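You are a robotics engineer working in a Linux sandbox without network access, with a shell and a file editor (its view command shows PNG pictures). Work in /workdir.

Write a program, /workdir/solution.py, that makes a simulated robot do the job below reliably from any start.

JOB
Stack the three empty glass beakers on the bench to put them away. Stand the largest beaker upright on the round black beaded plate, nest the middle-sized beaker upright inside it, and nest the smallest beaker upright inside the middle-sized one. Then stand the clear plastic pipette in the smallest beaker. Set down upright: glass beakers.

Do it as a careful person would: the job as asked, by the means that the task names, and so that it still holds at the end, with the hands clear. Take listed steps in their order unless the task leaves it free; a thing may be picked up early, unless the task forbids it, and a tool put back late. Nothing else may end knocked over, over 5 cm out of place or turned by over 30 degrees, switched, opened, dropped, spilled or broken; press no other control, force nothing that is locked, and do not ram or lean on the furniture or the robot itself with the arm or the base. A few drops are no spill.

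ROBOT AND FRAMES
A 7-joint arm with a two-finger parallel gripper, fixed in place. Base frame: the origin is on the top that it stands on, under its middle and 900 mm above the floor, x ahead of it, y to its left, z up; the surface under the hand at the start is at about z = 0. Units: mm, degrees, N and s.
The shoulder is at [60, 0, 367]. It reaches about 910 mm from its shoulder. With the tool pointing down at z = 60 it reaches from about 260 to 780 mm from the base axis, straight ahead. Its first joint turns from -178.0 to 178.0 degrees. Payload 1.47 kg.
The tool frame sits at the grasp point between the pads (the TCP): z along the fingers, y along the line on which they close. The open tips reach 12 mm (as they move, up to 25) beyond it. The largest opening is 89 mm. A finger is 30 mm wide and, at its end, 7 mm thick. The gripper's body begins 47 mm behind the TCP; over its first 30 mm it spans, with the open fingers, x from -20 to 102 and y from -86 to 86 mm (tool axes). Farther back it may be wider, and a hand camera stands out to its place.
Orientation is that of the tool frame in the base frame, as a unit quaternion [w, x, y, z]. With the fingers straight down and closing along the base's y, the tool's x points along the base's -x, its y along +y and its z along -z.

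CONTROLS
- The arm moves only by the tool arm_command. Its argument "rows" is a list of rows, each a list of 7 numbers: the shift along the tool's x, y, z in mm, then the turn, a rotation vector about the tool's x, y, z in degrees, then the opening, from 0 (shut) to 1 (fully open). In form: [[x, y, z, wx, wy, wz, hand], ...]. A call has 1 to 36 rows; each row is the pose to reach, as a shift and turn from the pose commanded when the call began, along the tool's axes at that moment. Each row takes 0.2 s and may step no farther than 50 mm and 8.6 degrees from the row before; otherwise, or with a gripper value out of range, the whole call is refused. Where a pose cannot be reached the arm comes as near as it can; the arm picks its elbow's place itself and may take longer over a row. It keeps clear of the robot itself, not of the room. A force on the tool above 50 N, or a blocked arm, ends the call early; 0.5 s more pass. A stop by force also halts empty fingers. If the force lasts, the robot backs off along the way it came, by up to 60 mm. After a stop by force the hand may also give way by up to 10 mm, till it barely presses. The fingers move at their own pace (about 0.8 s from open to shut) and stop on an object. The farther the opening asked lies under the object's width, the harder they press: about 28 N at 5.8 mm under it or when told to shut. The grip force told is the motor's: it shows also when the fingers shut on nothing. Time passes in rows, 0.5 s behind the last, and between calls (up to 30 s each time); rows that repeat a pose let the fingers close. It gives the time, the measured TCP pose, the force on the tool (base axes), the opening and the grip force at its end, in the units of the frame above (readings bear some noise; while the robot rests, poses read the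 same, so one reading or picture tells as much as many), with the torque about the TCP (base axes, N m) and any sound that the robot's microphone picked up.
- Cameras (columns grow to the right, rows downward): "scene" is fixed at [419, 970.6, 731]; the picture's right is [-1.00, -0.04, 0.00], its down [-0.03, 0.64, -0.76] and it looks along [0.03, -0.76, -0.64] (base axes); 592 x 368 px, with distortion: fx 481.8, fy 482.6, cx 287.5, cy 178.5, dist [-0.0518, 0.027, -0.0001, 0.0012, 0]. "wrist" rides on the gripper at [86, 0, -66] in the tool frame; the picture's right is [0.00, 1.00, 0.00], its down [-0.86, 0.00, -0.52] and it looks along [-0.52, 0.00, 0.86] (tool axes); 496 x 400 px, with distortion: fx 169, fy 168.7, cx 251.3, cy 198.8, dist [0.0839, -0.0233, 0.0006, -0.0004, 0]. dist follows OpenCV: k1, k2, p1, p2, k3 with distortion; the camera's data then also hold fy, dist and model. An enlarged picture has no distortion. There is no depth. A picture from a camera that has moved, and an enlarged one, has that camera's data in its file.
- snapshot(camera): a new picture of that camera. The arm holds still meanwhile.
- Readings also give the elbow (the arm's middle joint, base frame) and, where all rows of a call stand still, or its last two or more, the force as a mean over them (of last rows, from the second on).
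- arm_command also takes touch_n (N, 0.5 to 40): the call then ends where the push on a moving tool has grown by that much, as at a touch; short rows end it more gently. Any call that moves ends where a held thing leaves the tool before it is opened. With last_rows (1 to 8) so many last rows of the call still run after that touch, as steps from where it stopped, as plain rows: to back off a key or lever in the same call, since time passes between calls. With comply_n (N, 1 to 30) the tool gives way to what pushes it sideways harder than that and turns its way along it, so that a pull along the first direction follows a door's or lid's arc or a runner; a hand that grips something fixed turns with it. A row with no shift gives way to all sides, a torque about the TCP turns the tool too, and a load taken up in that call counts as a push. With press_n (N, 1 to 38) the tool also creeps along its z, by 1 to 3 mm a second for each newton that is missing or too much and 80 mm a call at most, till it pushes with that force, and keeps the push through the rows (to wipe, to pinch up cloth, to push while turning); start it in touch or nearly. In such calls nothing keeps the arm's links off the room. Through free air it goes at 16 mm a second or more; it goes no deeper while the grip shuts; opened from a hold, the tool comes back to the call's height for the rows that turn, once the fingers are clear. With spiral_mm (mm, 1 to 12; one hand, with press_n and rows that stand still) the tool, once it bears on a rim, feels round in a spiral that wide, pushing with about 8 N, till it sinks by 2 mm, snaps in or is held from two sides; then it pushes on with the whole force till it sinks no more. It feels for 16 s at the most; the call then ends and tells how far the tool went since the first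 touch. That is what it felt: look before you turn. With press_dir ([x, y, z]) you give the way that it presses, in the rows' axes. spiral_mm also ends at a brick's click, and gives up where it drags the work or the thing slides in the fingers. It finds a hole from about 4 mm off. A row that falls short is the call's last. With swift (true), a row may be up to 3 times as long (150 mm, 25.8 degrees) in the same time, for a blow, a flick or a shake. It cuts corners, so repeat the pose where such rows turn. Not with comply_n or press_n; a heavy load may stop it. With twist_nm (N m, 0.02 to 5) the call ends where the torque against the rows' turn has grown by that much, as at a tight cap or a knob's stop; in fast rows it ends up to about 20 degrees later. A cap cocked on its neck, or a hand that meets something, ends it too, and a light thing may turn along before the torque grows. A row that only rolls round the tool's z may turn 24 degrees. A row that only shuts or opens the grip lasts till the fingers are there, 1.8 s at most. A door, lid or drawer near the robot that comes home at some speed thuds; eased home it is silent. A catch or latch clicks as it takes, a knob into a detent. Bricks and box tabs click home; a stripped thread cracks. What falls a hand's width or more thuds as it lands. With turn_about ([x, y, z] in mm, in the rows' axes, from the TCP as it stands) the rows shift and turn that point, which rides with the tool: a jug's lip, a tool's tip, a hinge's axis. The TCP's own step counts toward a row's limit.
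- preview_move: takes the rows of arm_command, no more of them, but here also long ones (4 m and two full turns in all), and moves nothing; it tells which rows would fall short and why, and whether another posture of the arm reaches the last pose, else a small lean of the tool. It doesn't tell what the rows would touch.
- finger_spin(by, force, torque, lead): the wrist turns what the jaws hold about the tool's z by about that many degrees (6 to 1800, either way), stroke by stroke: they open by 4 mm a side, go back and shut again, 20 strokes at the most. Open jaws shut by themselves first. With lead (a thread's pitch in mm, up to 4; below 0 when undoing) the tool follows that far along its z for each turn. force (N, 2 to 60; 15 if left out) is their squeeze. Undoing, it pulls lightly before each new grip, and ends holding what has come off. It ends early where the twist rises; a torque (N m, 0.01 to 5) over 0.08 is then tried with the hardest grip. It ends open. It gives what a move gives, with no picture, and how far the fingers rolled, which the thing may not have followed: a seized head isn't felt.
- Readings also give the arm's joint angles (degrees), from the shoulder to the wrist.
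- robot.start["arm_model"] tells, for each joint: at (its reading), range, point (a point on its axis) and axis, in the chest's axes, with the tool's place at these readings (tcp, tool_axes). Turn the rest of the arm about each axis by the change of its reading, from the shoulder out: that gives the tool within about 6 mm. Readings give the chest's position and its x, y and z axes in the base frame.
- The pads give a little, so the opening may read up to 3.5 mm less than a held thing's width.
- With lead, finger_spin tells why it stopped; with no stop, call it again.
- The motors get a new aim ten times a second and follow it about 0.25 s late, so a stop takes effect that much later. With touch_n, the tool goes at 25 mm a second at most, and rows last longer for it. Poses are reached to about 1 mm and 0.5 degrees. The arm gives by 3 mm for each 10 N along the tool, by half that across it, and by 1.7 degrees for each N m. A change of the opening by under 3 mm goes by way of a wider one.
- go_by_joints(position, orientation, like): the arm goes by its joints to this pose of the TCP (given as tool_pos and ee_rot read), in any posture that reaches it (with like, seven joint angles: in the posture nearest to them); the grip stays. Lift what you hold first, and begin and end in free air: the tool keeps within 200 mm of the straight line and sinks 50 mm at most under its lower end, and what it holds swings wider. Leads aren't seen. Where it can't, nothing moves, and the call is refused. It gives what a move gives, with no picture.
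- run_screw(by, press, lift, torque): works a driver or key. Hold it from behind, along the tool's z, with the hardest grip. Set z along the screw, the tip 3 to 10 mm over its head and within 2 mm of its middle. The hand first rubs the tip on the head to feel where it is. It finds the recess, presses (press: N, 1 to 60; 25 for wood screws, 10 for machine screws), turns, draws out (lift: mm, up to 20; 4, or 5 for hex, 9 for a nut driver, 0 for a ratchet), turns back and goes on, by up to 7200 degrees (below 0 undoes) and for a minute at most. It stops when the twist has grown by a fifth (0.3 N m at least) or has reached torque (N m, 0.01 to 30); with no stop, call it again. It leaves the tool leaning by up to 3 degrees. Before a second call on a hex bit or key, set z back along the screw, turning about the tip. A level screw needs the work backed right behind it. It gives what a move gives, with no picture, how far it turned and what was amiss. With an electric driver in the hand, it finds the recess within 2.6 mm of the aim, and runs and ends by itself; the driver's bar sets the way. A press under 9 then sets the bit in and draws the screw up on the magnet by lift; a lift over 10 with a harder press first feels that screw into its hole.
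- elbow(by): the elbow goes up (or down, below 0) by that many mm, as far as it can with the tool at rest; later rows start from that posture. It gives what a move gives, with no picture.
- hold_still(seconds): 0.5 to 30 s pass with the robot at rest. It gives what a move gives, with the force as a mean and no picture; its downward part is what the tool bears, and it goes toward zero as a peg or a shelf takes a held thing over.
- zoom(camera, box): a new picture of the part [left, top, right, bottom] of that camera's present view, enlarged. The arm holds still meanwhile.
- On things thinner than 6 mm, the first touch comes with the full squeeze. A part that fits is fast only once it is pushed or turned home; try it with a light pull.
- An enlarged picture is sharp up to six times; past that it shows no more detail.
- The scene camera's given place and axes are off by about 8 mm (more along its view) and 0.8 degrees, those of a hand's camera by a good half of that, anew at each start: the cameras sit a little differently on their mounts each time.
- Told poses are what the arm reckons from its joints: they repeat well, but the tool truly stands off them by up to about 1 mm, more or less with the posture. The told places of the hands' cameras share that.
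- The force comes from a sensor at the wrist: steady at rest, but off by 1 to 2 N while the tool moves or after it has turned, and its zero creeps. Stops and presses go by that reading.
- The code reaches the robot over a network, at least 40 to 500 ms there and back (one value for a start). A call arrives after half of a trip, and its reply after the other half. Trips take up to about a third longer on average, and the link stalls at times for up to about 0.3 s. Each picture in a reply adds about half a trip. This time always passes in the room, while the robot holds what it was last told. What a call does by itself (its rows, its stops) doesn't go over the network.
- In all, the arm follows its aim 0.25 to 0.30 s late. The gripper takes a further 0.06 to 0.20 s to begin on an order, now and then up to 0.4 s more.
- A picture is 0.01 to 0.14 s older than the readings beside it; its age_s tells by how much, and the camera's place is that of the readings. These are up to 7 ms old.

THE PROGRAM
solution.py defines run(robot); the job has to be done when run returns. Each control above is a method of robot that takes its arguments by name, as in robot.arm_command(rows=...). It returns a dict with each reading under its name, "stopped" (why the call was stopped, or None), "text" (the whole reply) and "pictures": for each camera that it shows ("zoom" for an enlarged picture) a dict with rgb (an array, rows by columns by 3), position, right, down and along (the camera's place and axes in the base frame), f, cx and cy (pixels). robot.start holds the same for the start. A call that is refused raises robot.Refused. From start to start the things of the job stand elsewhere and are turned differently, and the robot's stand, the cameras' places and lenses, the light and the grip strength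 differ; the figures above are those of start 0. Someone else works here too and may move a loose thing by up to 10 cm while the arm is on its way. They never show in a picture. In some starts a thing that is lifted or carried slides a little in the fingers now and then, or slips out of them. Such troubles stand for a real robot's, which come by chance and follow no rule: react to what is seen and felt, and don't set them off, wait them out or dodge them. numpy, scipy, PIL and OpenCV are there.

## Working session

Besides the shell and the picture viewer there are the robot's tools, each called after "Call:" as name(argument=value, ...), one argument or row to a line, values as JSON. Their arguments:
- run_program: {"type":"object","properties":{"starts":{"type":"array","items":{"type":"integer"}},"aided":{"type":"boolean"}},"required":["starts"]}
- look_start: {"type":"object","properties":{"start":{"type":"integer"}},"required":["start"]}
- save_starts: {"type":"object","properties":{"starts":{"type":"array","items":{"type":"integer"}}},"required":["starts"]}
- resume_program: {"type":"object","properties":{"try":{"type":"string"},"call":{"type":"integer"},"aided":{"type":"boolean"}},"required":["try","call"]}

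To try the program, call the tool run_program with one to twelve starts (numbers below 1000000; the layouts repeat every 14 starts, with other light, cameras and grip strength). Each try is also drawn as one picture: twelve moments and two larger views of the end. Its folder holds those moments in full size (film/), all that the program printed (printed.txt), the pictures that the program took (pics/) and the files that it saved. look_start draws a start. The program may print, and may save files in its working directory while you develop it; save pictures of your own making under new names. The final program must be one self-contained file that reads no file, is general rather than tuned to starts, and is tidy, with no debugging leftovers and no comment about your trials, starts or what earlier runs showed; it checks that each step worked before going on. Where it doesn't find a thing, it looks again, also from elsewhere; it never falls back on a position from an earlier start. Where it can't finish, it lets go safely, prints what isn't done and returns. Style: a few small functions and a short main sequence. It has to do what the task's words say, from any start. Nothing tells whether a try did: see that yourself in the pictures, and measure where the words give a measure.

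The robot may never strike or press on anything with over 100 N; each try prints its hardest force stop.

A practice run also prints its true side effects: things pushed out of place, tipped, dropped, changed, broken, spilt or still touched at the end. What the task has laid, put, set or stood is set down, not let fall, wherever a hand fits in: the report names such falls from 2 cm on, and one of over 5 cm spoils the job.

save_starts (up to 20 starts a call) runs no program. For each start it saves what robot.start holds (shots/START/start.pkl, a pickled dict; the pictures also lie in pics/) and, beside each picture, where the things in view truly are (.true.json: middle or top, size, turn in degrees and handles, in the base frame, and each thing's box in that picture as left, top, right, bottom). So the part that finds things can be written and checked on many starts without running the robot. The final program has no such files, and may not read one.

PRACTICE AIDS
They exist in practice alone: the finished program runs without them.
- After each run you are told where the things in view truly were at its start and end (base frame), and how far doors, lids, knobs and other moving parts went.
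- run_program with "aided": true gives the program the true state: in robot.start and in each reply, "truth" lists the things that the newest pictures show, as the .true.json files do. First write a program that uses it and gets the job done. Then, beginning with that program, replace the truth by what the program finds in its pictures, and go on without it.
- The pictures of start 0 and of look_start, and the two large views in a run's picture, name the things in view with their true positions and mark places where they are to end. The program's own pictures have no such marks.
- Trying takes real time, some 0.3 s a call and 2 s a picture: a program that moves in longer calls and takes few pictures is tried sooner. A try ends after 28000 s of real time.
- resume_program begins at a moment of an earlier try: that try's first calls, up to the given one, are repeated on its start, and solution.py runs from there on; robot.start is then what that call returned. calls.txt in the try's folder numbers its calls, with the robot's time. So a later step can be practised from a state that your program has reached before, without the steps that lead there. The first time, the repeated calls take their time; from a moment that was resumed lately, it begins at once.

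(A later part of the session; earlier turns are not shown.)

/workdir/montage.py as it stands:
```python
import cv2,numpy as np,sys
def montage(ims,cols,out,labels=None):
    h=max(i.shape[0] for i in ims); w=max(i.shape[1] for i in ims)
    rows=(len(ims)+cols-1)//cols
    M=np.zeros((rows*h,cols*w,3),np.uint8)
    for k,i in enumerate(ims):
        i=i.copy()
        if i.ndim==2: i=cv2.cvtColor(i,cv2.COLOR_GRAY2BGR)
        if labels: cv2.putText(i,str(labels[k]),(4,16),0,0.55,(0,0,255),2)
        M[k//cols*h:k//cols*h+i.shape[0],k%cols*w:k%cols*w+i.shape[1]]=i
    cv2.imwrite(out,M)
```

View /workdir/v/scene0.png

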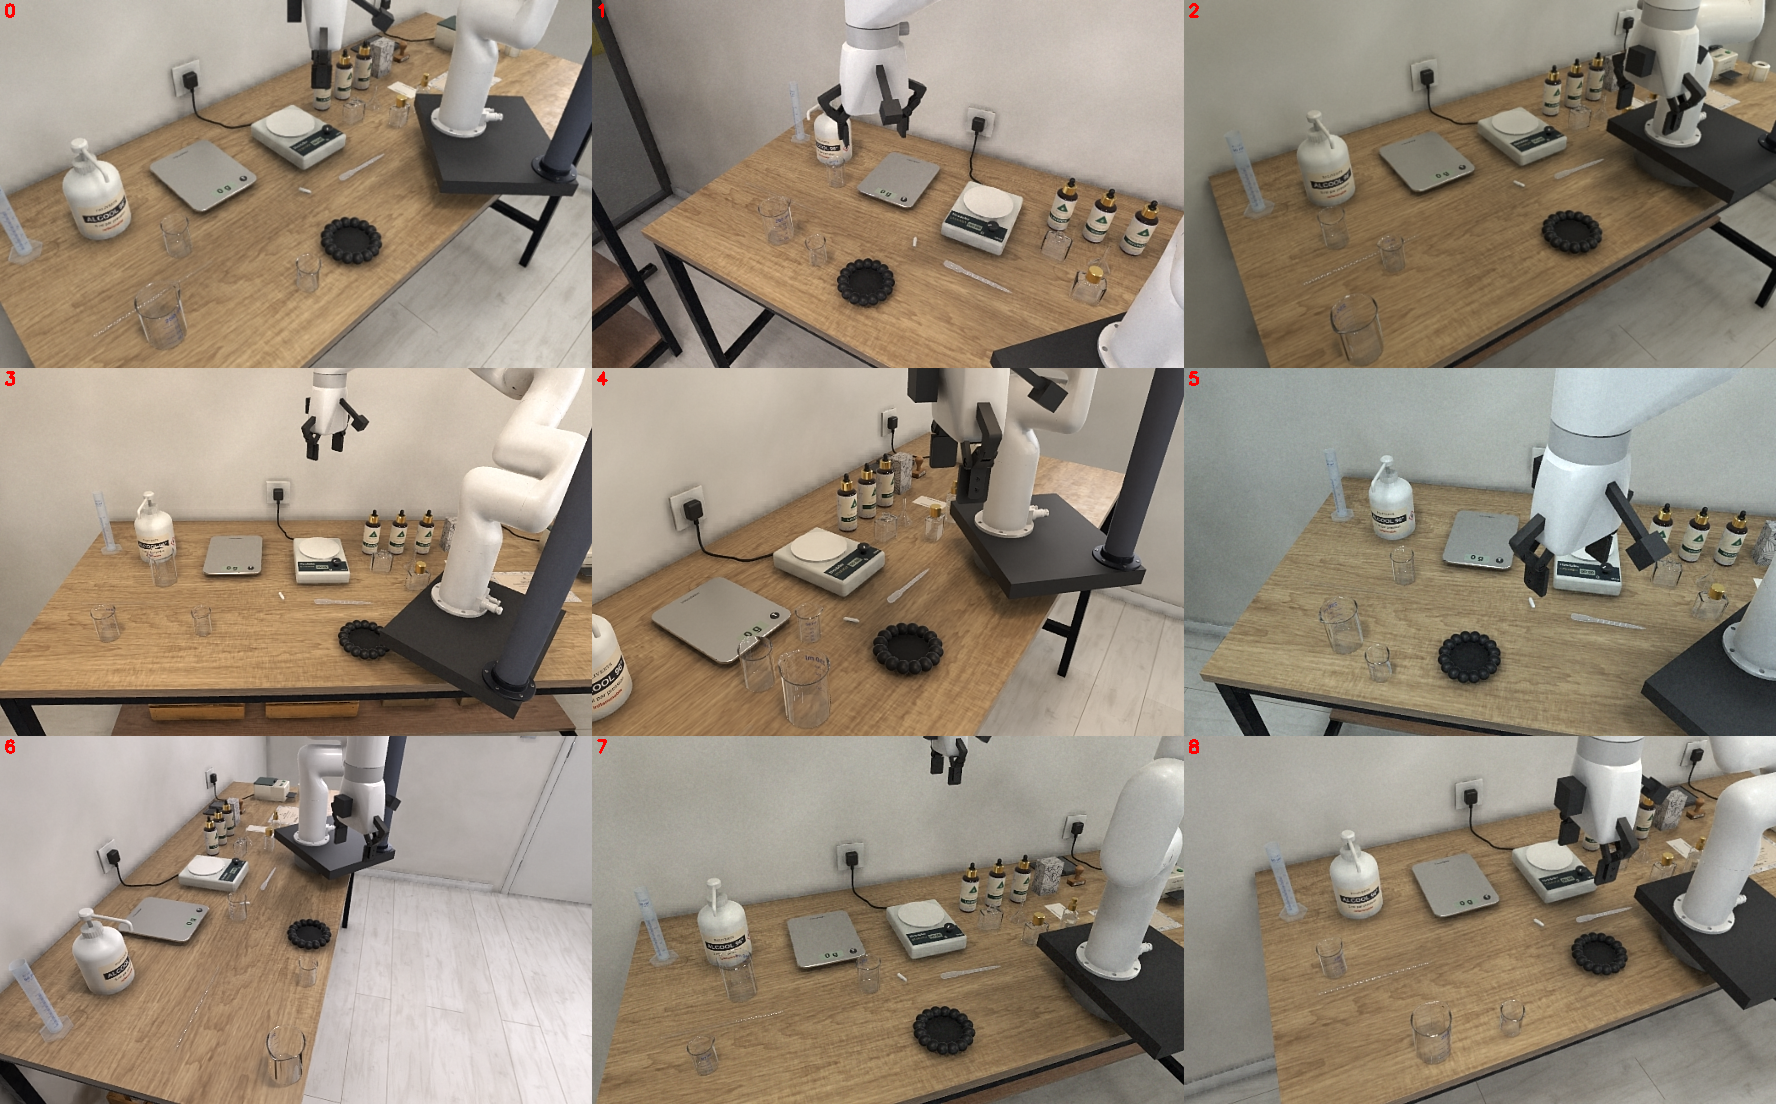

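View /workdir/v/scene9.png

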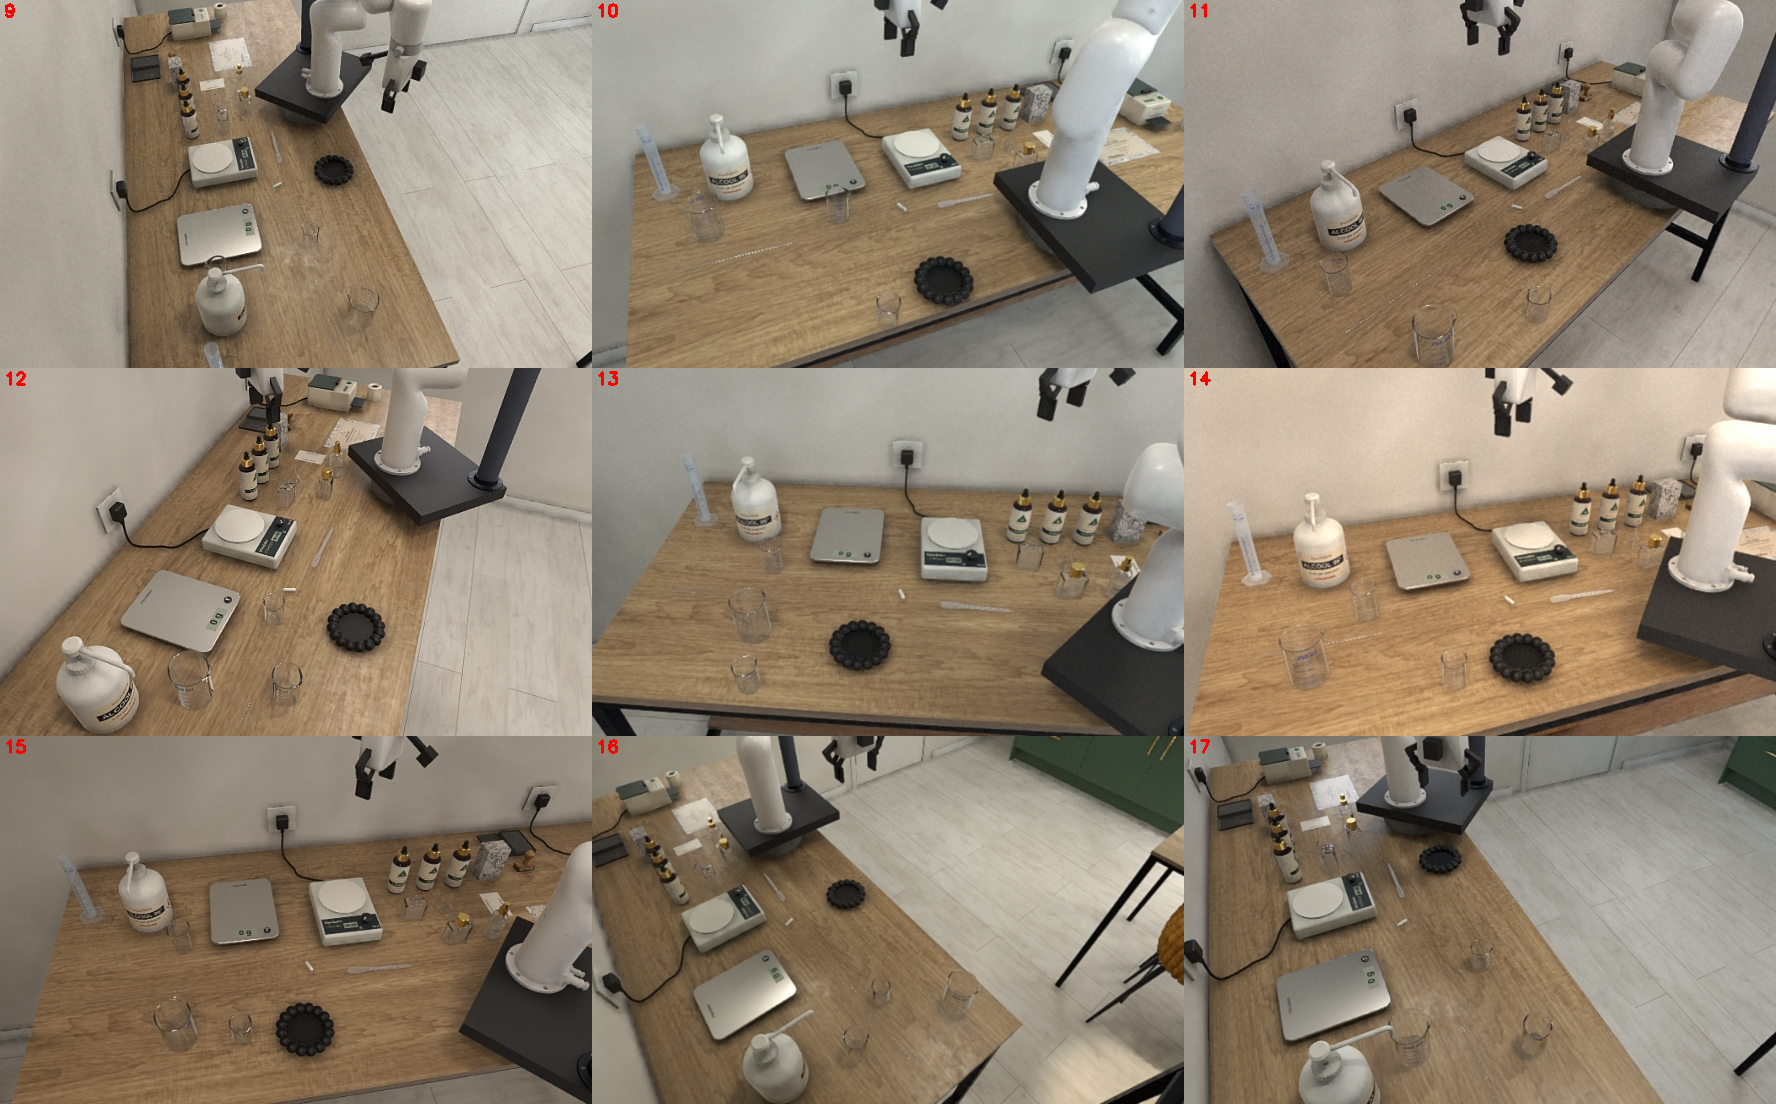

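View /workdir/v/wrist0.png

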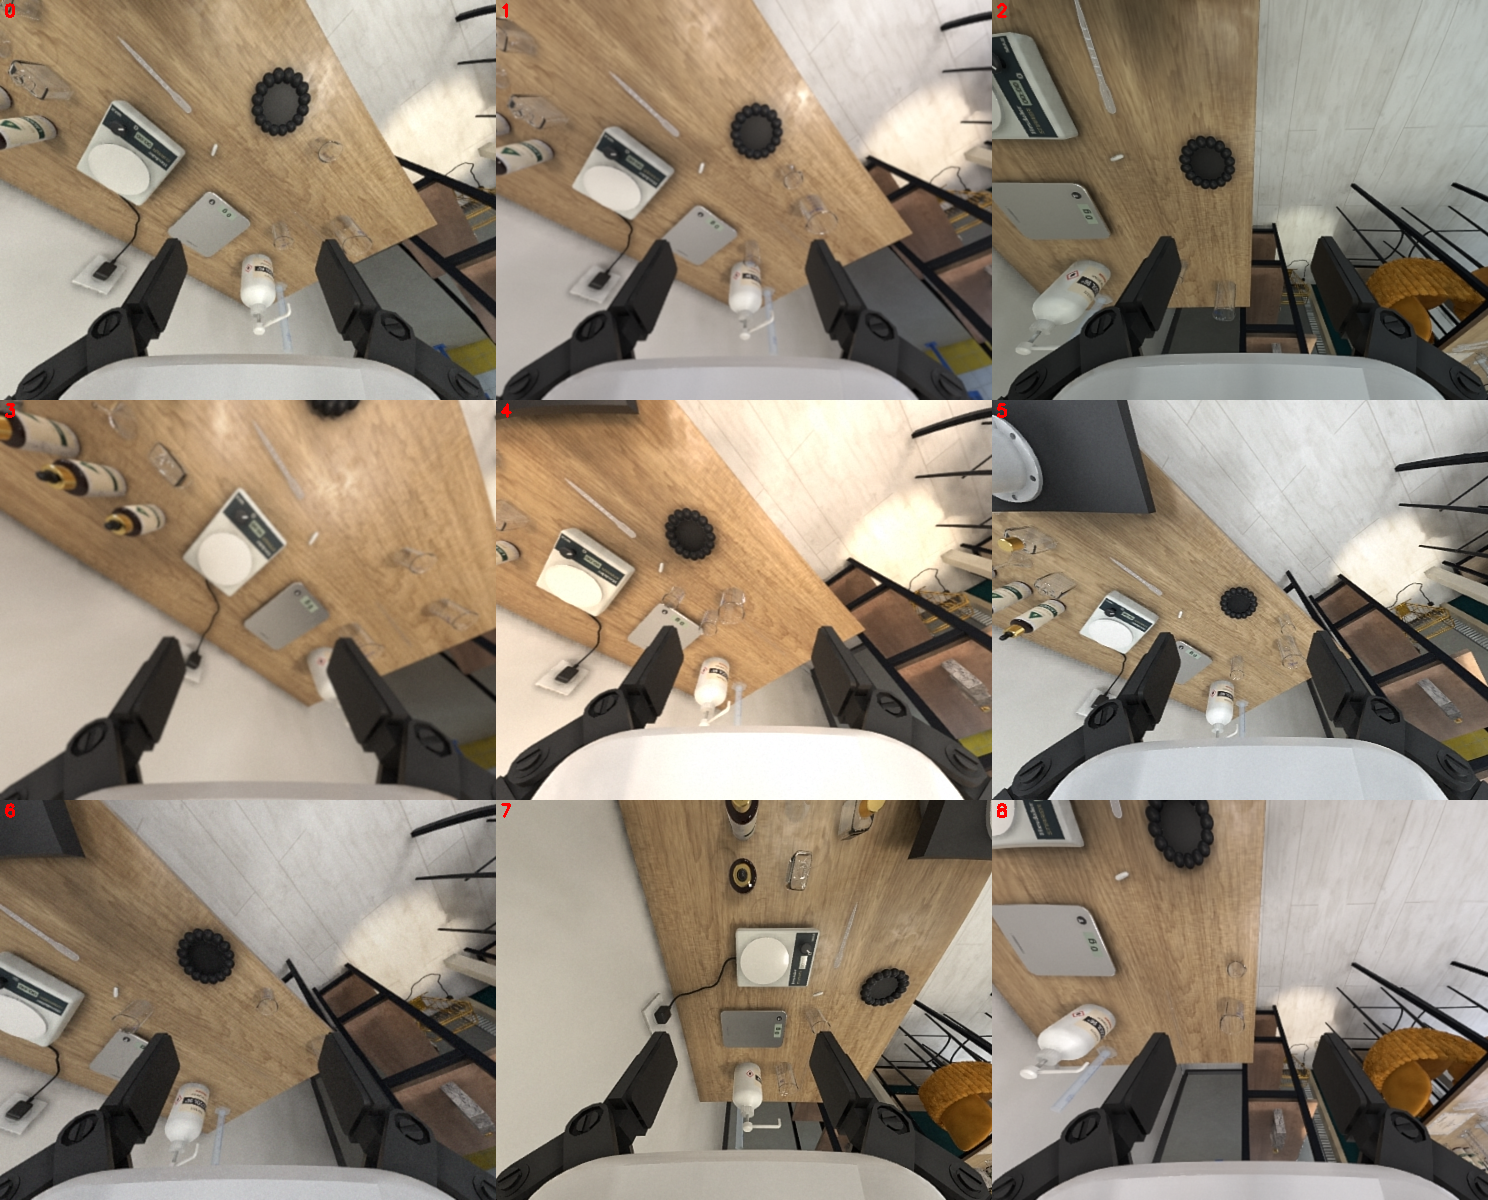

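```bash
cd /workdir; cat > base.py <<'E'
import numpy as np, cv2, pickle, os
from scipy.spatial.transform import Rotation as Rot
OPEN=88.9
def unit(v): v=np.asarray(v,float); return v/np.linalg.norm(v)
def frame(heading, lean=0.0):
    """Tool pointing down, camera on the side away from heading, fingers leaning toward heading."""
    return Rot.from_euler('z',heading,degrees=True)*Rot.from_euler('y',180-lean,degrees=True)
class Arm:
    def __init__(s,robot):
        s.r=robot; s.last=robot.start; s.hand=robot.start['width']/OPEN; s.truth={}; s.take(robot.start); s.hand=min(1,s.hand)
    def take(s,rep):
        for t in (rep.get('truth') or []):
            s.truth[t['name']]=t
        if 'tool_pos' in rep:
            s.last=rep; s.p=np.array(rep['tool_pos'],float); q=rep['ee_rot']; s.R=Rot.from_quat([q[1],q[2],q[3],q[0]])
        return rep
    def rows(s,p,R,step,turn,hand):
        d=s.R.inv().apply(np.asarray(p,float)-s.p); w=(s.R.inv()*R).as_rotvec(degrees=True)
        n=int(max(1,np.ceil(np.linalg.norm(d)/step),np.ceil(np.linalg.norm(w)/turn)))
        return [[*(d*k/n),*(w*k/n),hand] for k in range(1,n+1)]
    def move(s,p,R=None,step=35,turn=7,**kw):
        R=s.R if R is None else R
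        while True:
            rows=s.rows(p,R,step,turn,s.hand)
            rep=s.take(s.r.arm_command(rows=[[float(x) for x in r] for r in rows[:36]],**kw))
            if rep['stopped'] or len(rows)<=36: return rep
    def grip(s,w,n=1):
        s.hand=float(np.clip(w/OPEN,0,1))
        return s.take(s.r.arm_command(rows=[[0,0,0,0,0,0,s.hand]]*n))
    def zoom_at(s,cam,pic,P,half):
        u=project(pic,np.array([P]))[0]
        return s.r.zoom(camera=cam,box=[float(u[0]-half*1.3),float(u[1]-half),float(u[0]+half*1.3),float(u[1]+half)])
def project(c,P):
    D=np.asarray(P,float)-c['position']
    z=D@c['along']; x=D@c['right']/z; y=D@c['down']/z
    if c.get('dist') is not None:
        k1,k2,p1,p2,k3=c['dist']; r2=x*x+y*y; g=1+r2*(k1+r2*(k2+r2*k3))
        x,y=x*g+2*p1*x*y+p2*(r2+2*x*x), y*g+p1*(r2+2*y*y)+2*p2*x*y
    return np.stack([c['f']*x+c['cx'],c.get('fy',c['f'])*y+c['cy']],-1)
def brief(tag,r):
    print(tag,{k:r.get(k) for k in ('clock','tool_pos','ee_rot','wrist_force','torque','width','grip_force','stopped')},list(r.get('pictures',{})))
E
cat base.py > solution.py; cat >> solution.py <<'E'
def run(robot):
    print(os.getcwd(), robot.start.keys())
    print(type(robot.start.get('truth')), str(robot.start.get('truth'))[:300])
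    a=Arm(robot); sc=robot.start['pictures']['scene']
    T=a.truth
    for n in ('large glass beaker','glass beaker','small glass beaker','beaded black coaster','short plastic pipette'):
        r=a.zoom_at('scene',sc,T[n]['centre'],50)
    print(r['text']); print({k:(v.shape if k=='rgb' else v) for k,v in r['pictures']['zoom'].items()})
    c=np.array(T['glass beaker']['centre'],float)
    h=np.degrees(np.arctan2(c[1],c[0]-60))
    r=a.move([c[0],c[1],160],frame(h)); print(r['text']); print(r.keys())
    r=a.zoom_at('wrist',robot.snapshot(camera='wrist')['pictures']['wrist'],c,50)
    print({k:(v.shape if k=='rgb' else v) for k,v in r['pictures']['zoom'].items()})
    a.zoom_at('scene',sc,a.p+[0,0,30],70)
    brief('shut',a.grip(3))
    a.zoom_at('scene',sc,a.p+[0,0,30],70)
    brief('down',a.move([c[0],c[1],73+5],touch_n=5))
    brief('down',a.move([c[0],c[1],73],touch_n=5))
    a.zoom_at('scene',sc,a.p,70)
    for w in (15,20,25,30,35):
        brief(f'open {w}',a.grip(w,3))
    a.zoom_at('scene',sc,a.p,70)
    brief('up',a.move([c[0],c[1],120],step=10))
    brief('hold',robot.hold_still(seconds=2))
    a.zoom_at('scene',sc,a.p,70)
    brief('down',a.move([c[0],c[1],68],step=5,touch_n=3))
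    brief('shut',a.grip(5))
    brief('up',a.move([c[0],c[1],160]))
    a.zoom_at('scene',sc,c,70)
E
```

```text
(no output)
```

Call:
run_program(
  starts=[4],
  aided=true,
)

```text
start 4: the program crashed; ended at 0 s after 1 calls; force stops 0; side effects: none; picture: runs/002_start4/film.png
truly, at the start (base frame, mm): large glass beaker middle [510.0, 346.0, 48.0], turned -38.0 degrees; beaded black coaster middle [330.0, 245.0, 11.0], turned 39.0 degrees; glass beaker middle [584.0, 272.0, 37.0], turned -63.0 degrees; small glass beaker middle [496.0, 176.0, 30.0], turned -174.0 degrees; short plastic pipette middle [277.0, 52.0, 5.0], turned 132.0 degrees
truly, at the end (base frame, mm): large glass beaker middle [510.0, 346.0, 48.0], turned -38.0 degrees; beaded black coaster middle [330.0, 245.0, 11.0], turned 39.0 degrees; glass beaker middle [584.0, 272.0, 37.0], turned -63.0 degrees; small glass beaker middle [496.0, 176.0, 30.0], turned -174.0 degrees; short plastic pipette middle [277.0, 52.0, 5.0], turned 132.0 degrees
/workdir/runs/002_start4 dict_keys(['stopped', 'text', 'clock', 'tool_pos', 'ee_rot', 'wrist_force', 'torque', 'width', 'grip_force', 'joint angles', 'elbow', 'chest position', 'chest axes', 'truth', 'pictures', 'arm_model'])
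<class 'list'> [{'name': 'large glass beaker', 'centre': [510.0, 346.0, 48.0], 'size': [72.0, 72.0, 95.0], 'yaw': -38.0, 'tilt': 0, 'foot_top_z': [0.0, 95.0]}, {'name': 'beaded black coaster', 'centre': [330.0, 245.0, 11.0], 'size': [125.0, 125.0, 21.0], 'yaw': 39.0, 'tilt': 0, 'foot_top_z': [0.0, 21.0]}, {'name':
Traceback (most recent call last):
  File "solution.py", line 48, in run
    r=a.zoom_at('scene',sc,T[n]['centre'],50)
  File "solution.py", line 32, in zoom_at
    return s.r.zoom(camera=cam,box=[float(u[0]-half*1.3),float(u[1]-half),float(u[0]+half*1.3),float(u[1]+half)])
           ~~~~~~~~^^^^^^^^^^^^^^^^^^^^^^^^^^^^^^^^^^^^^^^^^^^^^^^^^^^^^^^^^^^^^^^^^^^^^^^^^^^^^^^^^^^^^^^^^^^^^^
Refused: 368.7008087589147 is not a number from 0 to 368
```

```bash
cd /workdir; python3 - <<'E'
import re
for f in ('base.py','solution.py'):
    s=open(f).read()
    s=s.replace("""        return s.r.zoom(camera=cam,box=[float(u[0]-half*1.3),float(u[1]-half),float(u[0]+half*1.3),float(u[1]+half)])""",
"""        H,W=pic['rgb'].shape[:2]; hw=half*1.3
        x=float(np.clip(u[0],hw,W-hw)); y=float(np.clip(u[1],half,H-half))
        return s.r.zoom(camera=cam,box=[max(0,x-hw),max(0,y-half),min(W,x+hw),min(H,y+half)])""")
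    open(f,'w').write(s)
E
```

```text
(no output)
```

Call:
run_program(
  starts=[4],
  aided=true,
)

```text
start 4: the program ran to its end; ended at 36 s after 27 calls; force stops 0; side effects: none; picture: runs/003_start4/film.png
truly, at the start (base frame, mm): large glass beaker middle [510.0, 346.0, 48.0], turned -38.0 degrees; beaded black coaster middle [330.0, 245.0, 11.0], turned 39.0 degrees; glass beaker middle [584.0, 272.0, 37.0], turned -63.0 degrees; small glass beaker middle [496.0, 176.0, 30.0], turned -174.0 degrees; short plastic pipette middle [277.0, 52.0, 5.0], turned 132.0 degrees
truly, at the end (base frame, mm): large glass beaker middle [510.0, 346.0, 48.0], turned -38.0 degrees; beaded black coaster middle [330.0, 245.0, 11.0], turned 39.0 degrees; glass beaker middle [585.0, 271.0, 37.0], turned -63.0 degrees; small glass beaker middle [496.0, 176.0, 30.0], turned -174.0 degrees; short plastic pipette middle [277.0, 52.0, 5.0], turned 132.0 degrees; scale tare button middle [558.0, 128.0, 19.0], slid to -0.0 (shut 0.0, open 2.0); scale middle [658.0, 106.0, 9.0], turned -135.0 degrees; alcohol pump middle [826.0, 278.0, 199.0], slid to -0.0 (shut 0.0, open 13.0); stirring rod middle [682.0, 449.0, 3.0], turned 45.0 degrees; magnetic stir bar middle [416.0, 147.0, 4.0], turned -25.0 degrees; alcohol dispenser middle [841.0, 262.0, 84.0], turned -135.0 degrees; magnetic stirrer middle [438.0, -42.0, 25.0], turned -135.0 degrees; stirrer speed dial middle [365.0, -22.0, 57.0], turned to 0.0 degrees (shut 0.0, open 270.0); magnetic stirrer cord middle [643.0, -130.0, 15.0]
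truly, parts that move: scale tare button slides from 0 (shut) to 2 (open) mm: -0 at the start, -0 to -0 on the way, -0 at the end; alcohol pump slides from 0 (shut) to 13 (open) mm: -0 at the start, -0 to -0 on the way, -0 at the end; stirrer speed dial turns from 0 (shut) to 270 (open) degrees: 0 at the start, 0 to 0 on the way, 0 at the end
ck': 14.8, 'tool_pos': [584.4, 272.6, 73.6], 'ee_rot': [-0.002, -0.238, 0.971, 0.001], 'wrist_force': [0.0, 0.3, 0.2], 'torque': [-0.04, 0.0, 0.0], 'width': 2.0, 'grip_force': 0.0, 'stopped': None} []
open 15 {'clock': 16.7, 'tool_pos': [584.3, 272.4, 73.4], 'ee_rot': [-0.001, -0.237, 0.972, 0.002], 'wrist_force': [-0.1, 0.1, 0.2], 'torque': [-0.03, -0.01, 0.0], 'width': 14.8, 'grip_force': 0.1, 'stopped': None} []
open 20 {'clock': 18.5, 'tool_pos': [584.3, 272.4, 73.5], 'ee_rot': [-0.002, -0.238, 0.971, 0.001], 'wrist_force': [-0.1, 0.2, 0.5], 'torque': [-0.04, 0.05, 0.0], 'width': 17.6, 'grip_force': 0.1, 'stopped': None} []
open 25 {'clock': 20.3, 'tool_pos': [584.3, 272.4, 73.8], 'ee_rot': [-0.003, -0.238, 0.971, 0.001], 'wrist_force': [-0.1, 0.1, 1.1], 'torque': [-0.06, 0.06, 0.0], 'width': 22.4, 'grip_force': 0.0, 'stopped': None} []
open 30 {'clock': 22.0, 'tool_pos': [584.2, 272.4, 74.0], 'ee_rot': [0.0, -0.238, 0.971, -0.001], 'wrist_force': [-0.4, -0.2, 0.8], 'torque': [-0.05, 0.03, 0.0], 'width': 27.6, 'grip_force': 0.0, 'stopped': None} []
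open 35 {'clock': 23.8, 'tool_pos': [584.1, 272.3, 73.3], 'ee_rot': [0.0, -0.238, 0.971, -0.001], 'wrist_force': [-0.3, 0.2, 0.2], 'torque': [-0.04, -0.03, 0.0], 'width': 33.2, 'grip_force': 0.0, 'stopped': None} []
up {'clock': 26.0, 'tool_pos': [584.3, 272.8, 120.0], 'ee_rot': [0.001, -0.238, 0.971, -0.001], 'wrist_force': [-0.2, -0.1, -0.8], 'torque': [0.01, -0.03, 0.0], 'width': 33.2, 'grip_force': 0.0, 'stopped': None} []
hold {'clock': 28.7, 'tool_pos': [584.3, 272.6, 119.8], 'ee_rot': [0.0, -0.238, 0.971, -0.001], 'wrist_force': [-0.1, -0.2, -0.5], 'torque': [0.03, -0.02, 0.0], 'width': 33.2, 'grip_force': 0.0, 'stopped': None} []
down {'clock': 32.2, 'tool_pos': [584.0, 271.9, 72.9], 'ee_rot': [0.0, -0.238, 0.971, -0.001], 'wrist_force': [0.0, 0.5, -0.3], 'torque': [-0.1, 0.02, 0.0], 'width': 33.6, 'grip_force': 0.0, 'stopped': "stopped in row 11: the force on the tool changed by as much as was asked; the commanded pose now lies on the row's line, as far along as the tool got"} []
shut {'clock': 33.8, 'tool_pos': [584.1, 271.1, 73.3], 'ee_rot': [0.001, -0.238, 0.971, -0.001], 'wrist_force': [0.1, 0.6, -0.1], 'torque': [-0.09, 0.01, 0.0], 'width': 5.2, 'grip_force': 0.1, 'stopped': None} []
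up {'clock': 35.1, 'tool_pos': [584.2, 271.8, 159.5], 'ee_rot': [0.001, -0.237, 0.972, -0.001], 'wrist_force': [-0.4, 0.1, -0.2], 'torque': [-0.01, -0.05, 0.0], 'width': 5.2, 'grip_force': 0.1, 'stopped': None} []
```

```bash
cd /workdir; ls runs/003_start4 runs/003_start4/pics; head -c 3500 runs/003_start4/printed.txt; cat runs/003_start4/calls.txt | cut -c1-150 | head -30;  python3 -c "
from montage import *
import glob
f=sorted(glob.glob('runs/003_start4/pics/*zoom*.png')); ims=[cv2.imread(x) for x in f]; print([i.shape for i in ims])
montage(ims,3,'v/a.png',[x.split('/')[-1] for x in f])
"
```

```text
runs/003_start4:
calls.txt
film
film.png
pics
printed.txt
solution.py

runs/003_start4/pics:
000_scene.json
000_scene.png
000_wrist.json
000_wrist.png
001_zoom.json
001_zoom.png
002_zoom.json
002_zoom.png
003_zoom.json
003_zoom.png
004_zoom.json
004_zoom.png
005_zoom.json
005_zoom.png
008_wrist.json
008_wrist.png
009_zoom.json
009_zoom.png
010_zoom.json
010_zoom.png
012_zoom.json
012_zoom.png
016_zoom.json
016_zoom.png
023_zoom.json
023_zoom.png
027_zoom.json
027_zoom.png
032_zoom.json
032_zoom.png
/workdir/runs/003_start4 dict_keys(['stopped', 'text', 'clock', 'tool_pos', 'ee_rot', 'wrist_force', 'torque', 'width', 'grip_force', 'joint angles', 'elbow', 'chest position', 'chest axes', 'truth', 'pictures', 'arm_model'])
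<class 'list'> [{'name': 'large glass beaker', 'centre': [510.0, 346.0, 48.0], 'size': [72.0, 72.0, 95.0], 'yaw': -38.0, 'tilt': 0, 'foot_top_z': [0.0, 95.0]}, {'name': 'beaded black coaster', 'centre': [330.0, 245.0, 11.0], 'size': [125.0, 125.0, 21.0], 'yaw': 39.0, 'tilt': 0, 'foot_top_z': [0.0, 21.0]}, {'name':
3.73 times; it has an f, cx and cy of its own
{'position': array([511.3, 855.5, 588.7]), 'right': array([-0.9819,  0.1896,  0.    ]), 'down': array([ 0.0974,  0.5046, -0.8578]), 'along': array([-0.1626, -0.8423, -0.5139]), 'f': 1795.5, 'cx': 158.0, 'cy': 58.0, 'age_s': 0.074, 'rgb': (373, 592, 3)}
clock: 5.5
tool_pos: [583.2, 273.1, 159.8]
ee_rot: [-0.001, -0.238, 0.971, 0.001]
wrist_force: [0.8, 0.2, 0.1]
torque: [-0.04, 0.11, 0.03]
width: 88.8
grip_force: 0.0
joint angles: [19.0, 34.8, 10.0, 97.7, -7.3, 48.3, -175.3]
elbow: [254.8, 77.2, 577.9]
joints allow a turn about the tool's z of: [360.0, -30.0]
chest position: [-0.1, 0.1, 367.1]
chest axes: [[1.0, 0.0, 0.0], [0.0, 1.0, 0.0], [0.0, 0.0, 1.0]]
dict_keys(['stopped', 'text', 'clock', 'tool_pos', 'ee_rot', 'wrist_force', 'torque', 'width', 'grip_force', 'joint angles', 'elbow', "joints allow a turn about the tool's z of", 'chest position', 'chest axes', 'truth', 'pictures'])
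{'position': array([506.2, 232.7, 225.6]), 'right': array([-0.4601,  0.8879,  0.004 ]), 'down': array([0.7624, 0.3928, 0.5142]), 'along': array([ 0.455 ,  0.2396, -0.8576]), 'f': 652.8, 'cx': 253.5, 'cy': 265.8, 'age_s': 0.022, 'rgb': (394, 496, 3)}
shut {'clock': 9.4, 'tool_pos': [584.1, 271.8, 159.5], 'ee_rot': [-0.002, -0.237, 0.972, 0.001], 'wrist_force': [0.3, 0.1, 0.1], 'torque': [-0.04, 0.04, 0.03], 'width': 2.0, 'grip_force': 0.1, 'stopped': None} []
down {'clock': 13.8, 'tool_pos': [584.1, 271.8, 77.9], 'ee_rot': [-0.002, -0.238, 0.971, 0.001], 'wrist_force': [0.0, -0.6, -0.3], 'torque': [0.09, 0.0, 0.0], 'width': 2.0, 'grip_force': 0.0, 'stopped': None} []
down {'clock': 14.8, 'tool_pos': [584.4, 272.6, 73.6], 'ee_rot': [-0.002, -0.238, 0.971, 0.001], 'wrist_force': [0.0, 0.3, 0.2], 'torque': [-0.04, 0.0, 0.0], 'width': 2.0, 'grip_force': 0.0, 'stopped': None} []
open 15 {'clock': 16.7, 'tool_pos': [584.3, 272.4, 73.4], 'ee_rot': [-0.001, -0.237, 0.972, 0.002], 'wrist_force': [-0.1, 0.1, 0.2], 'torque': [-0.03, -0.01, 0.0], 'width': 14.8, 'grip_force': 0.1, 'stopped': None} []
open 20 {'clock': 18.5, 'tool_pos': [584.3, 272.4, 73.5], 'ee_rot': [-0.002, -0.238, 0.971, 0.001], 'wrist_force': [-0.1, 0.2, 0.5], 'torque': [-0.04, 0.05, 0.0], 'width': 17.6, 'grip_force': 0.1, 'stopped': None} []
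open 25 {'clock': 20.3, 'tool_pos': [584.3, 272.4, 73.8], 'ee_rot': [-0.003, -0.238, 0.971, 0.001], 'wrist_force': [-0.1, 0.1, 1.1], 'torque': [-0.06, 0.06, 0.0], 'width': 22.4, 'grip_force': 0.0, 'stopped': None} []
open 30 {'clock': 22.0, 'tool_pos': [584.2, 272.4, 74.0], 'ee_rot': [0.0, -0.238, 0.971, -0.001], 'wrist_force': [-0.4, -0.2, 0.8], 'torque': [-0.05, 0.03, 0.0], 'width': 27.6, 'grip_force': 0.0, 'stopped': None} []
open 35 {'clock': 23.8, 'tool_pos': [584.1, 272.3, 73.3], 'ee_rot': [0.0, -0.238, 0.971, -0.001], 'wrist_force': [-0.3, 0.2, 0.2], 'torque': [-0.04, -0.03, 0.0], 'width': 33.2, 'grip_force': 0.0, 'stopped': None} []
up {'clock': 26.0, 'tool_pos': [584.3, 272.8,1 0.2 s zoom
2 0.5 s zoom
3 0.9 s zoom
4 1.3 s zoom
5 1.6 s zoom
6 5.5 s arm_command
7 5.8 s snapshot
8 6.2 s zoom
9 6.5 s zoom
10 9.4 s arm_command
11 9.7 s zoom
12 13.8 s arm_command
13 14.8 s arm_command
14 15.0 s zoom
15 16.7 s arm_command
16 18.5 s arm_command
17 20.3 s arm_command
18 22.0 s arm_command
19 23.8 s arm_command
20 24.1 s zoom
21 26.0 s arm_command
22 28.7 s hold_still
23 28.9 s zoom
24 32.2 s arm_command
25 33.8 s arm_command
26 35.1 s arm_command
27 35.4 s zoom
[(373, 592, 3), (373, 592, 3), (373, 592, 3), (373, 592, 3), (373, 592, 3), (394, 496, 3), (373, 592, 3), (373, 592, 3), (373, 592, 3), (373, 592, 3), (373, 592, 3), (373, 592, 3)]
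```

View /workdir/v/a.png

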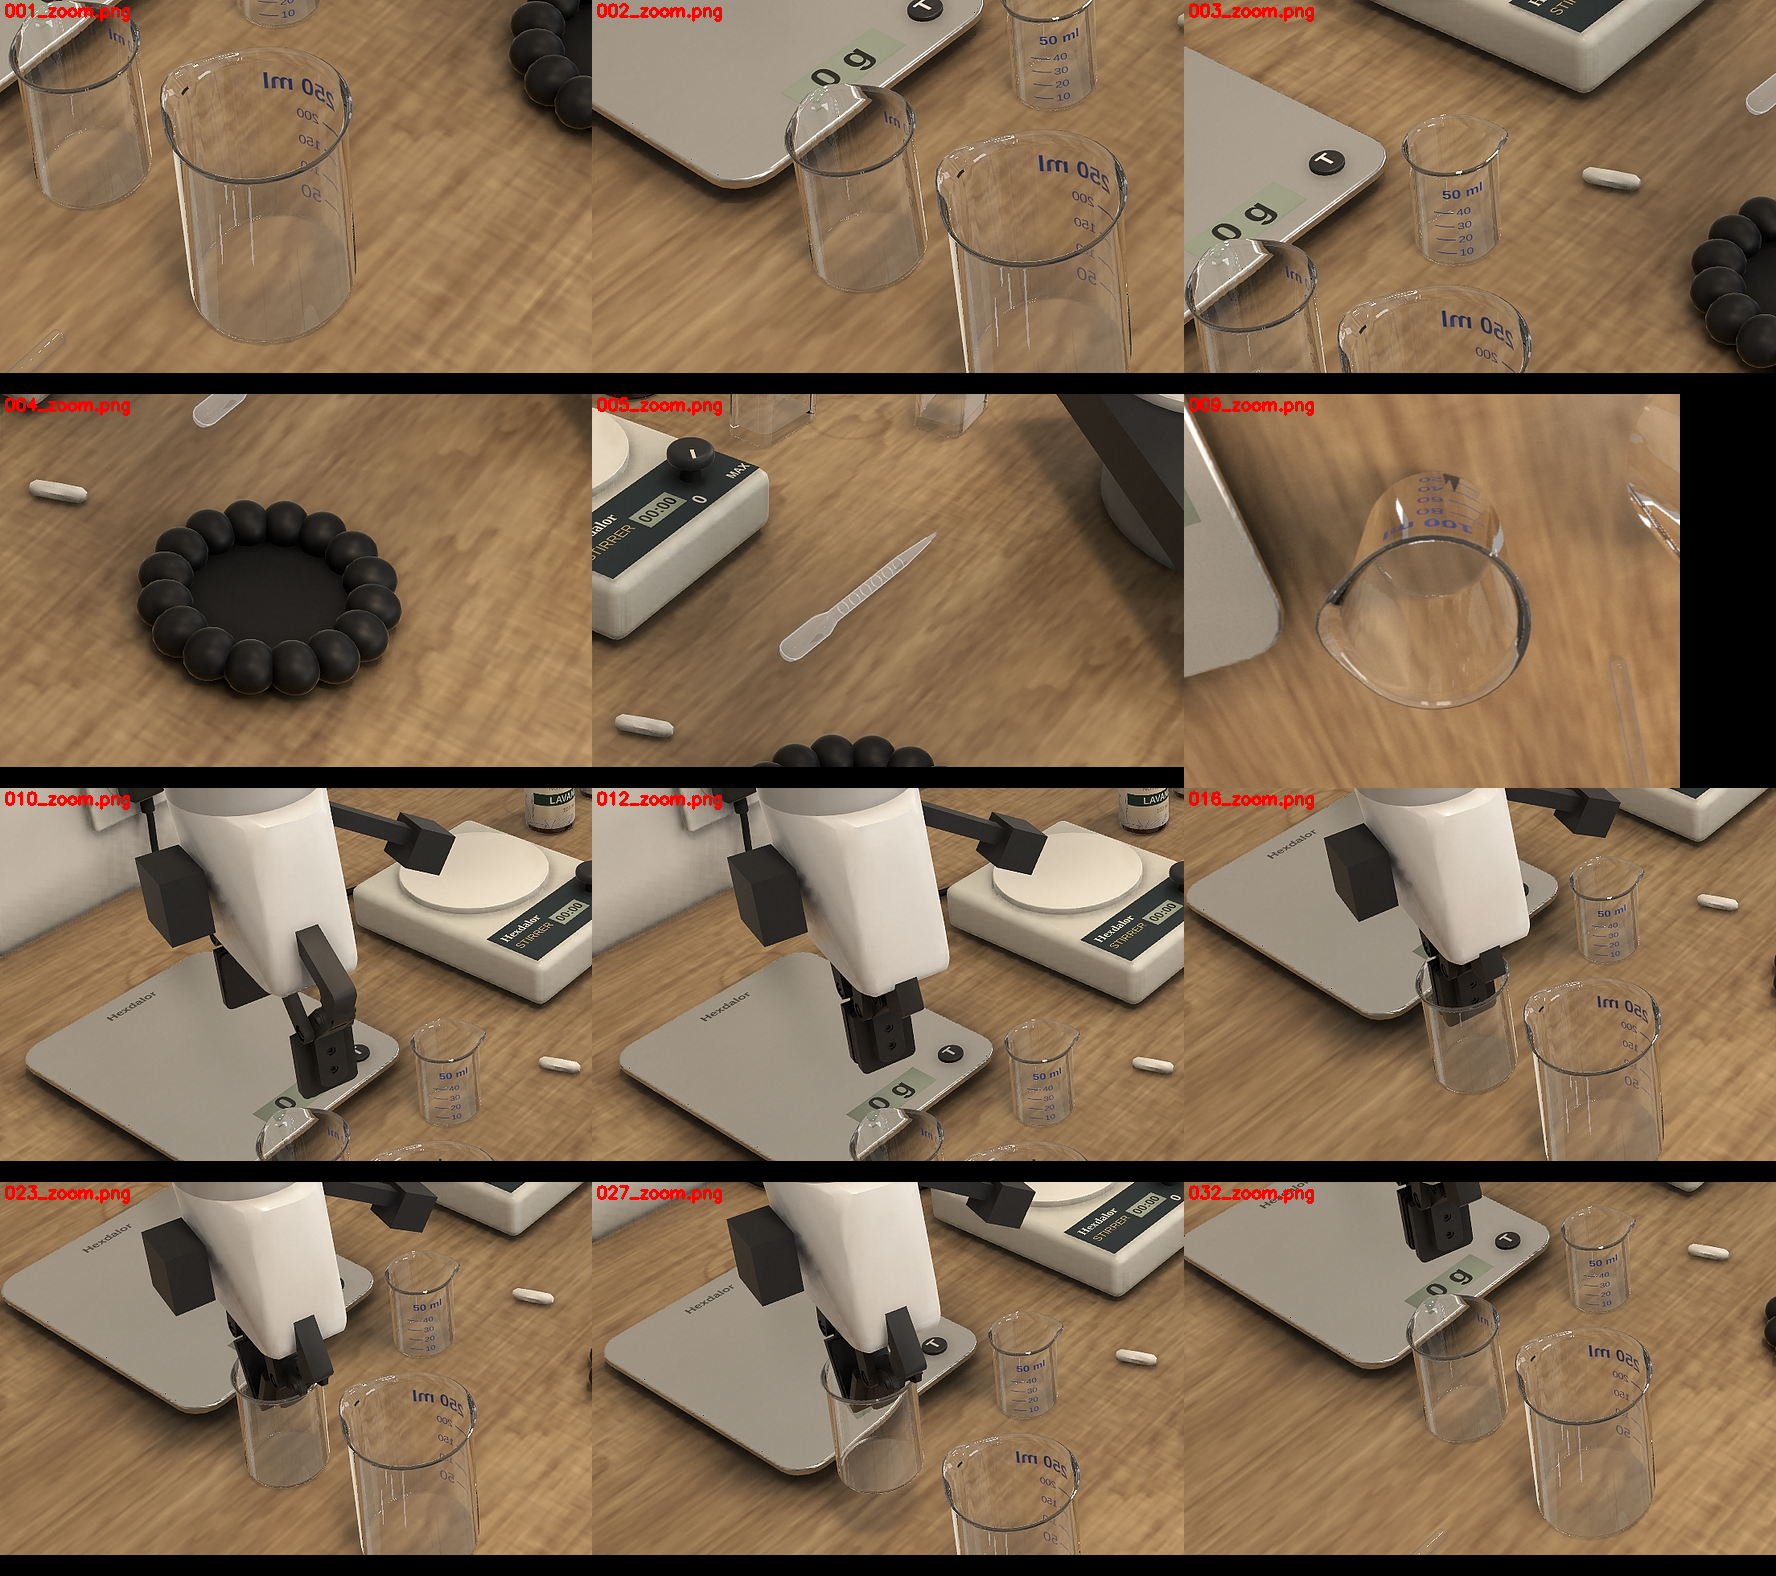

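```bash
cd /workdir; python3 - <<'E'
s=open('base.py').read()
s=s.replace("""Rot.from_euler('y',180-lean,degrees=True)""","""Rot.from_euler('y',-lean,degrees=True)*Rot.from_euler('x',180,degrees=True)""")
s=s.replace("    def grip(s","""    def jump(s,p,R,roll=0):
        q=R.as_quat(); h=head(p)
        return s.take(s.r.go_by_joints(position=[float(x) for x in p],orientation=[float(q[3]),*map(float,q[:3])],like=[h,10,0,100,0,70,roll]))
    def grip(s""")
s=s.replace("def brief","""def head(p): return float(np.degrees(np.arctan2(p[1],p[0]-60)))
def brief""")
s=s.replace("""    print(tag,{k:r.get(k) for k in ('clock','tool_pos','ee_rot','wrist_force','torque','width','grip_force','stopped')},list(r.get('pictures',{})))""",
"""    print(tag,*[r.get(k) for k in ('clock','tool_pos','wrist_force','torque','width','grip_force')],(r['stopped'] or '')[:60])""")
open('base.py','w').write(s)
E
cat base.py > solution.py; cat >> solution.py <<'E'
def run(robot):
    a=Arm(robot); sc=robot.start['pictures']['scene']
    T=a.truth
    P=np.array(T['beaded black coaster']['centre'],float)
    r=a.jump([P[0],P[1],300],frame(head(P))); print(r['text'])
    RP=frame(170)
    def tr(n):
        a.take(robot.snapshot(camera='wrist')); t=T[n]; print('   truth',n,t['centre'],t['tilt'],t['foot_top_z'])
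    for n,h,ws,zf in (('large glass beaker',95,(30,34,38,42,46,50),3),('glass beaker',73,(12,16,20,24,28),10),('small glass beaker',60,(4,8,12,16,20),15)):
        c=np.array(T[n]['centre'],float); R=frame(head(c))
        a.grip(0)
        a.move([c[0],c[1],240],R); a.move([c[0],c[1],h+35]);
        brief('down',a.move([c[0],c[1],h],touch_n=5))
        for w in ws: brief(f'open {w}',a.grip(w,2))
        brief('hold',robot.hold_still(seconds=1))
        a.move([c[0],c[1],h+20],step=10)
        brief('hold',robot.hold_still(seconds=1)); tr(n)
        a.move([c[0],c[1],240]); a.move([P[0],P[1],240],frame(-100)); a.move([P[0],P[1],h+120]); tr(n)
        a.zoom_at('scene',sc,a.p-[0,0,20],45)
        a.zoom_at('wrist',robot.snapshot(camera='wrist')['pictures']['wrist'],a.p-[0,0,30],90)
        brief('down',a.move([P[0],P[1],h],touch_n=3)); tr(n)
        a.zoom_at('scene',sc,a.p-[0,0,20],45)
        brief('shut',a.grip(0)); tr(n)
        a.move([P[0],P[1],240]); tr(n)
    a.zoom_at('scene',sc,P+[0,0,40],45)
    a.zoom_at('wrist',robot.snapshot(camera='wrist')['pictures']['wrist'],P+[0,0,60],50)
E
cat > mont.py <<'E'
import sys,glob
from montage import *
d=sorted(glob.glob('runs/*'))[-1] if len(sys.argv)<2 or sys.argv[1]=='-' else sys.argv[1]
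pat=sys.argv[2] if len(sys.argv)>2 else '*zoom*'
f=sorted(glob.glob(f'{d}/pics/{pat}.png'))
if len(sys.argv)>3: f=eval('f['+sys.argv[3]+']')
ims=[cv2.imread(x) for x in f]
montage(ims,3,'v/a.png',[x.split('/')[-1] for x in f]); print(d,len(f))
E
```

```text
(no output)
```

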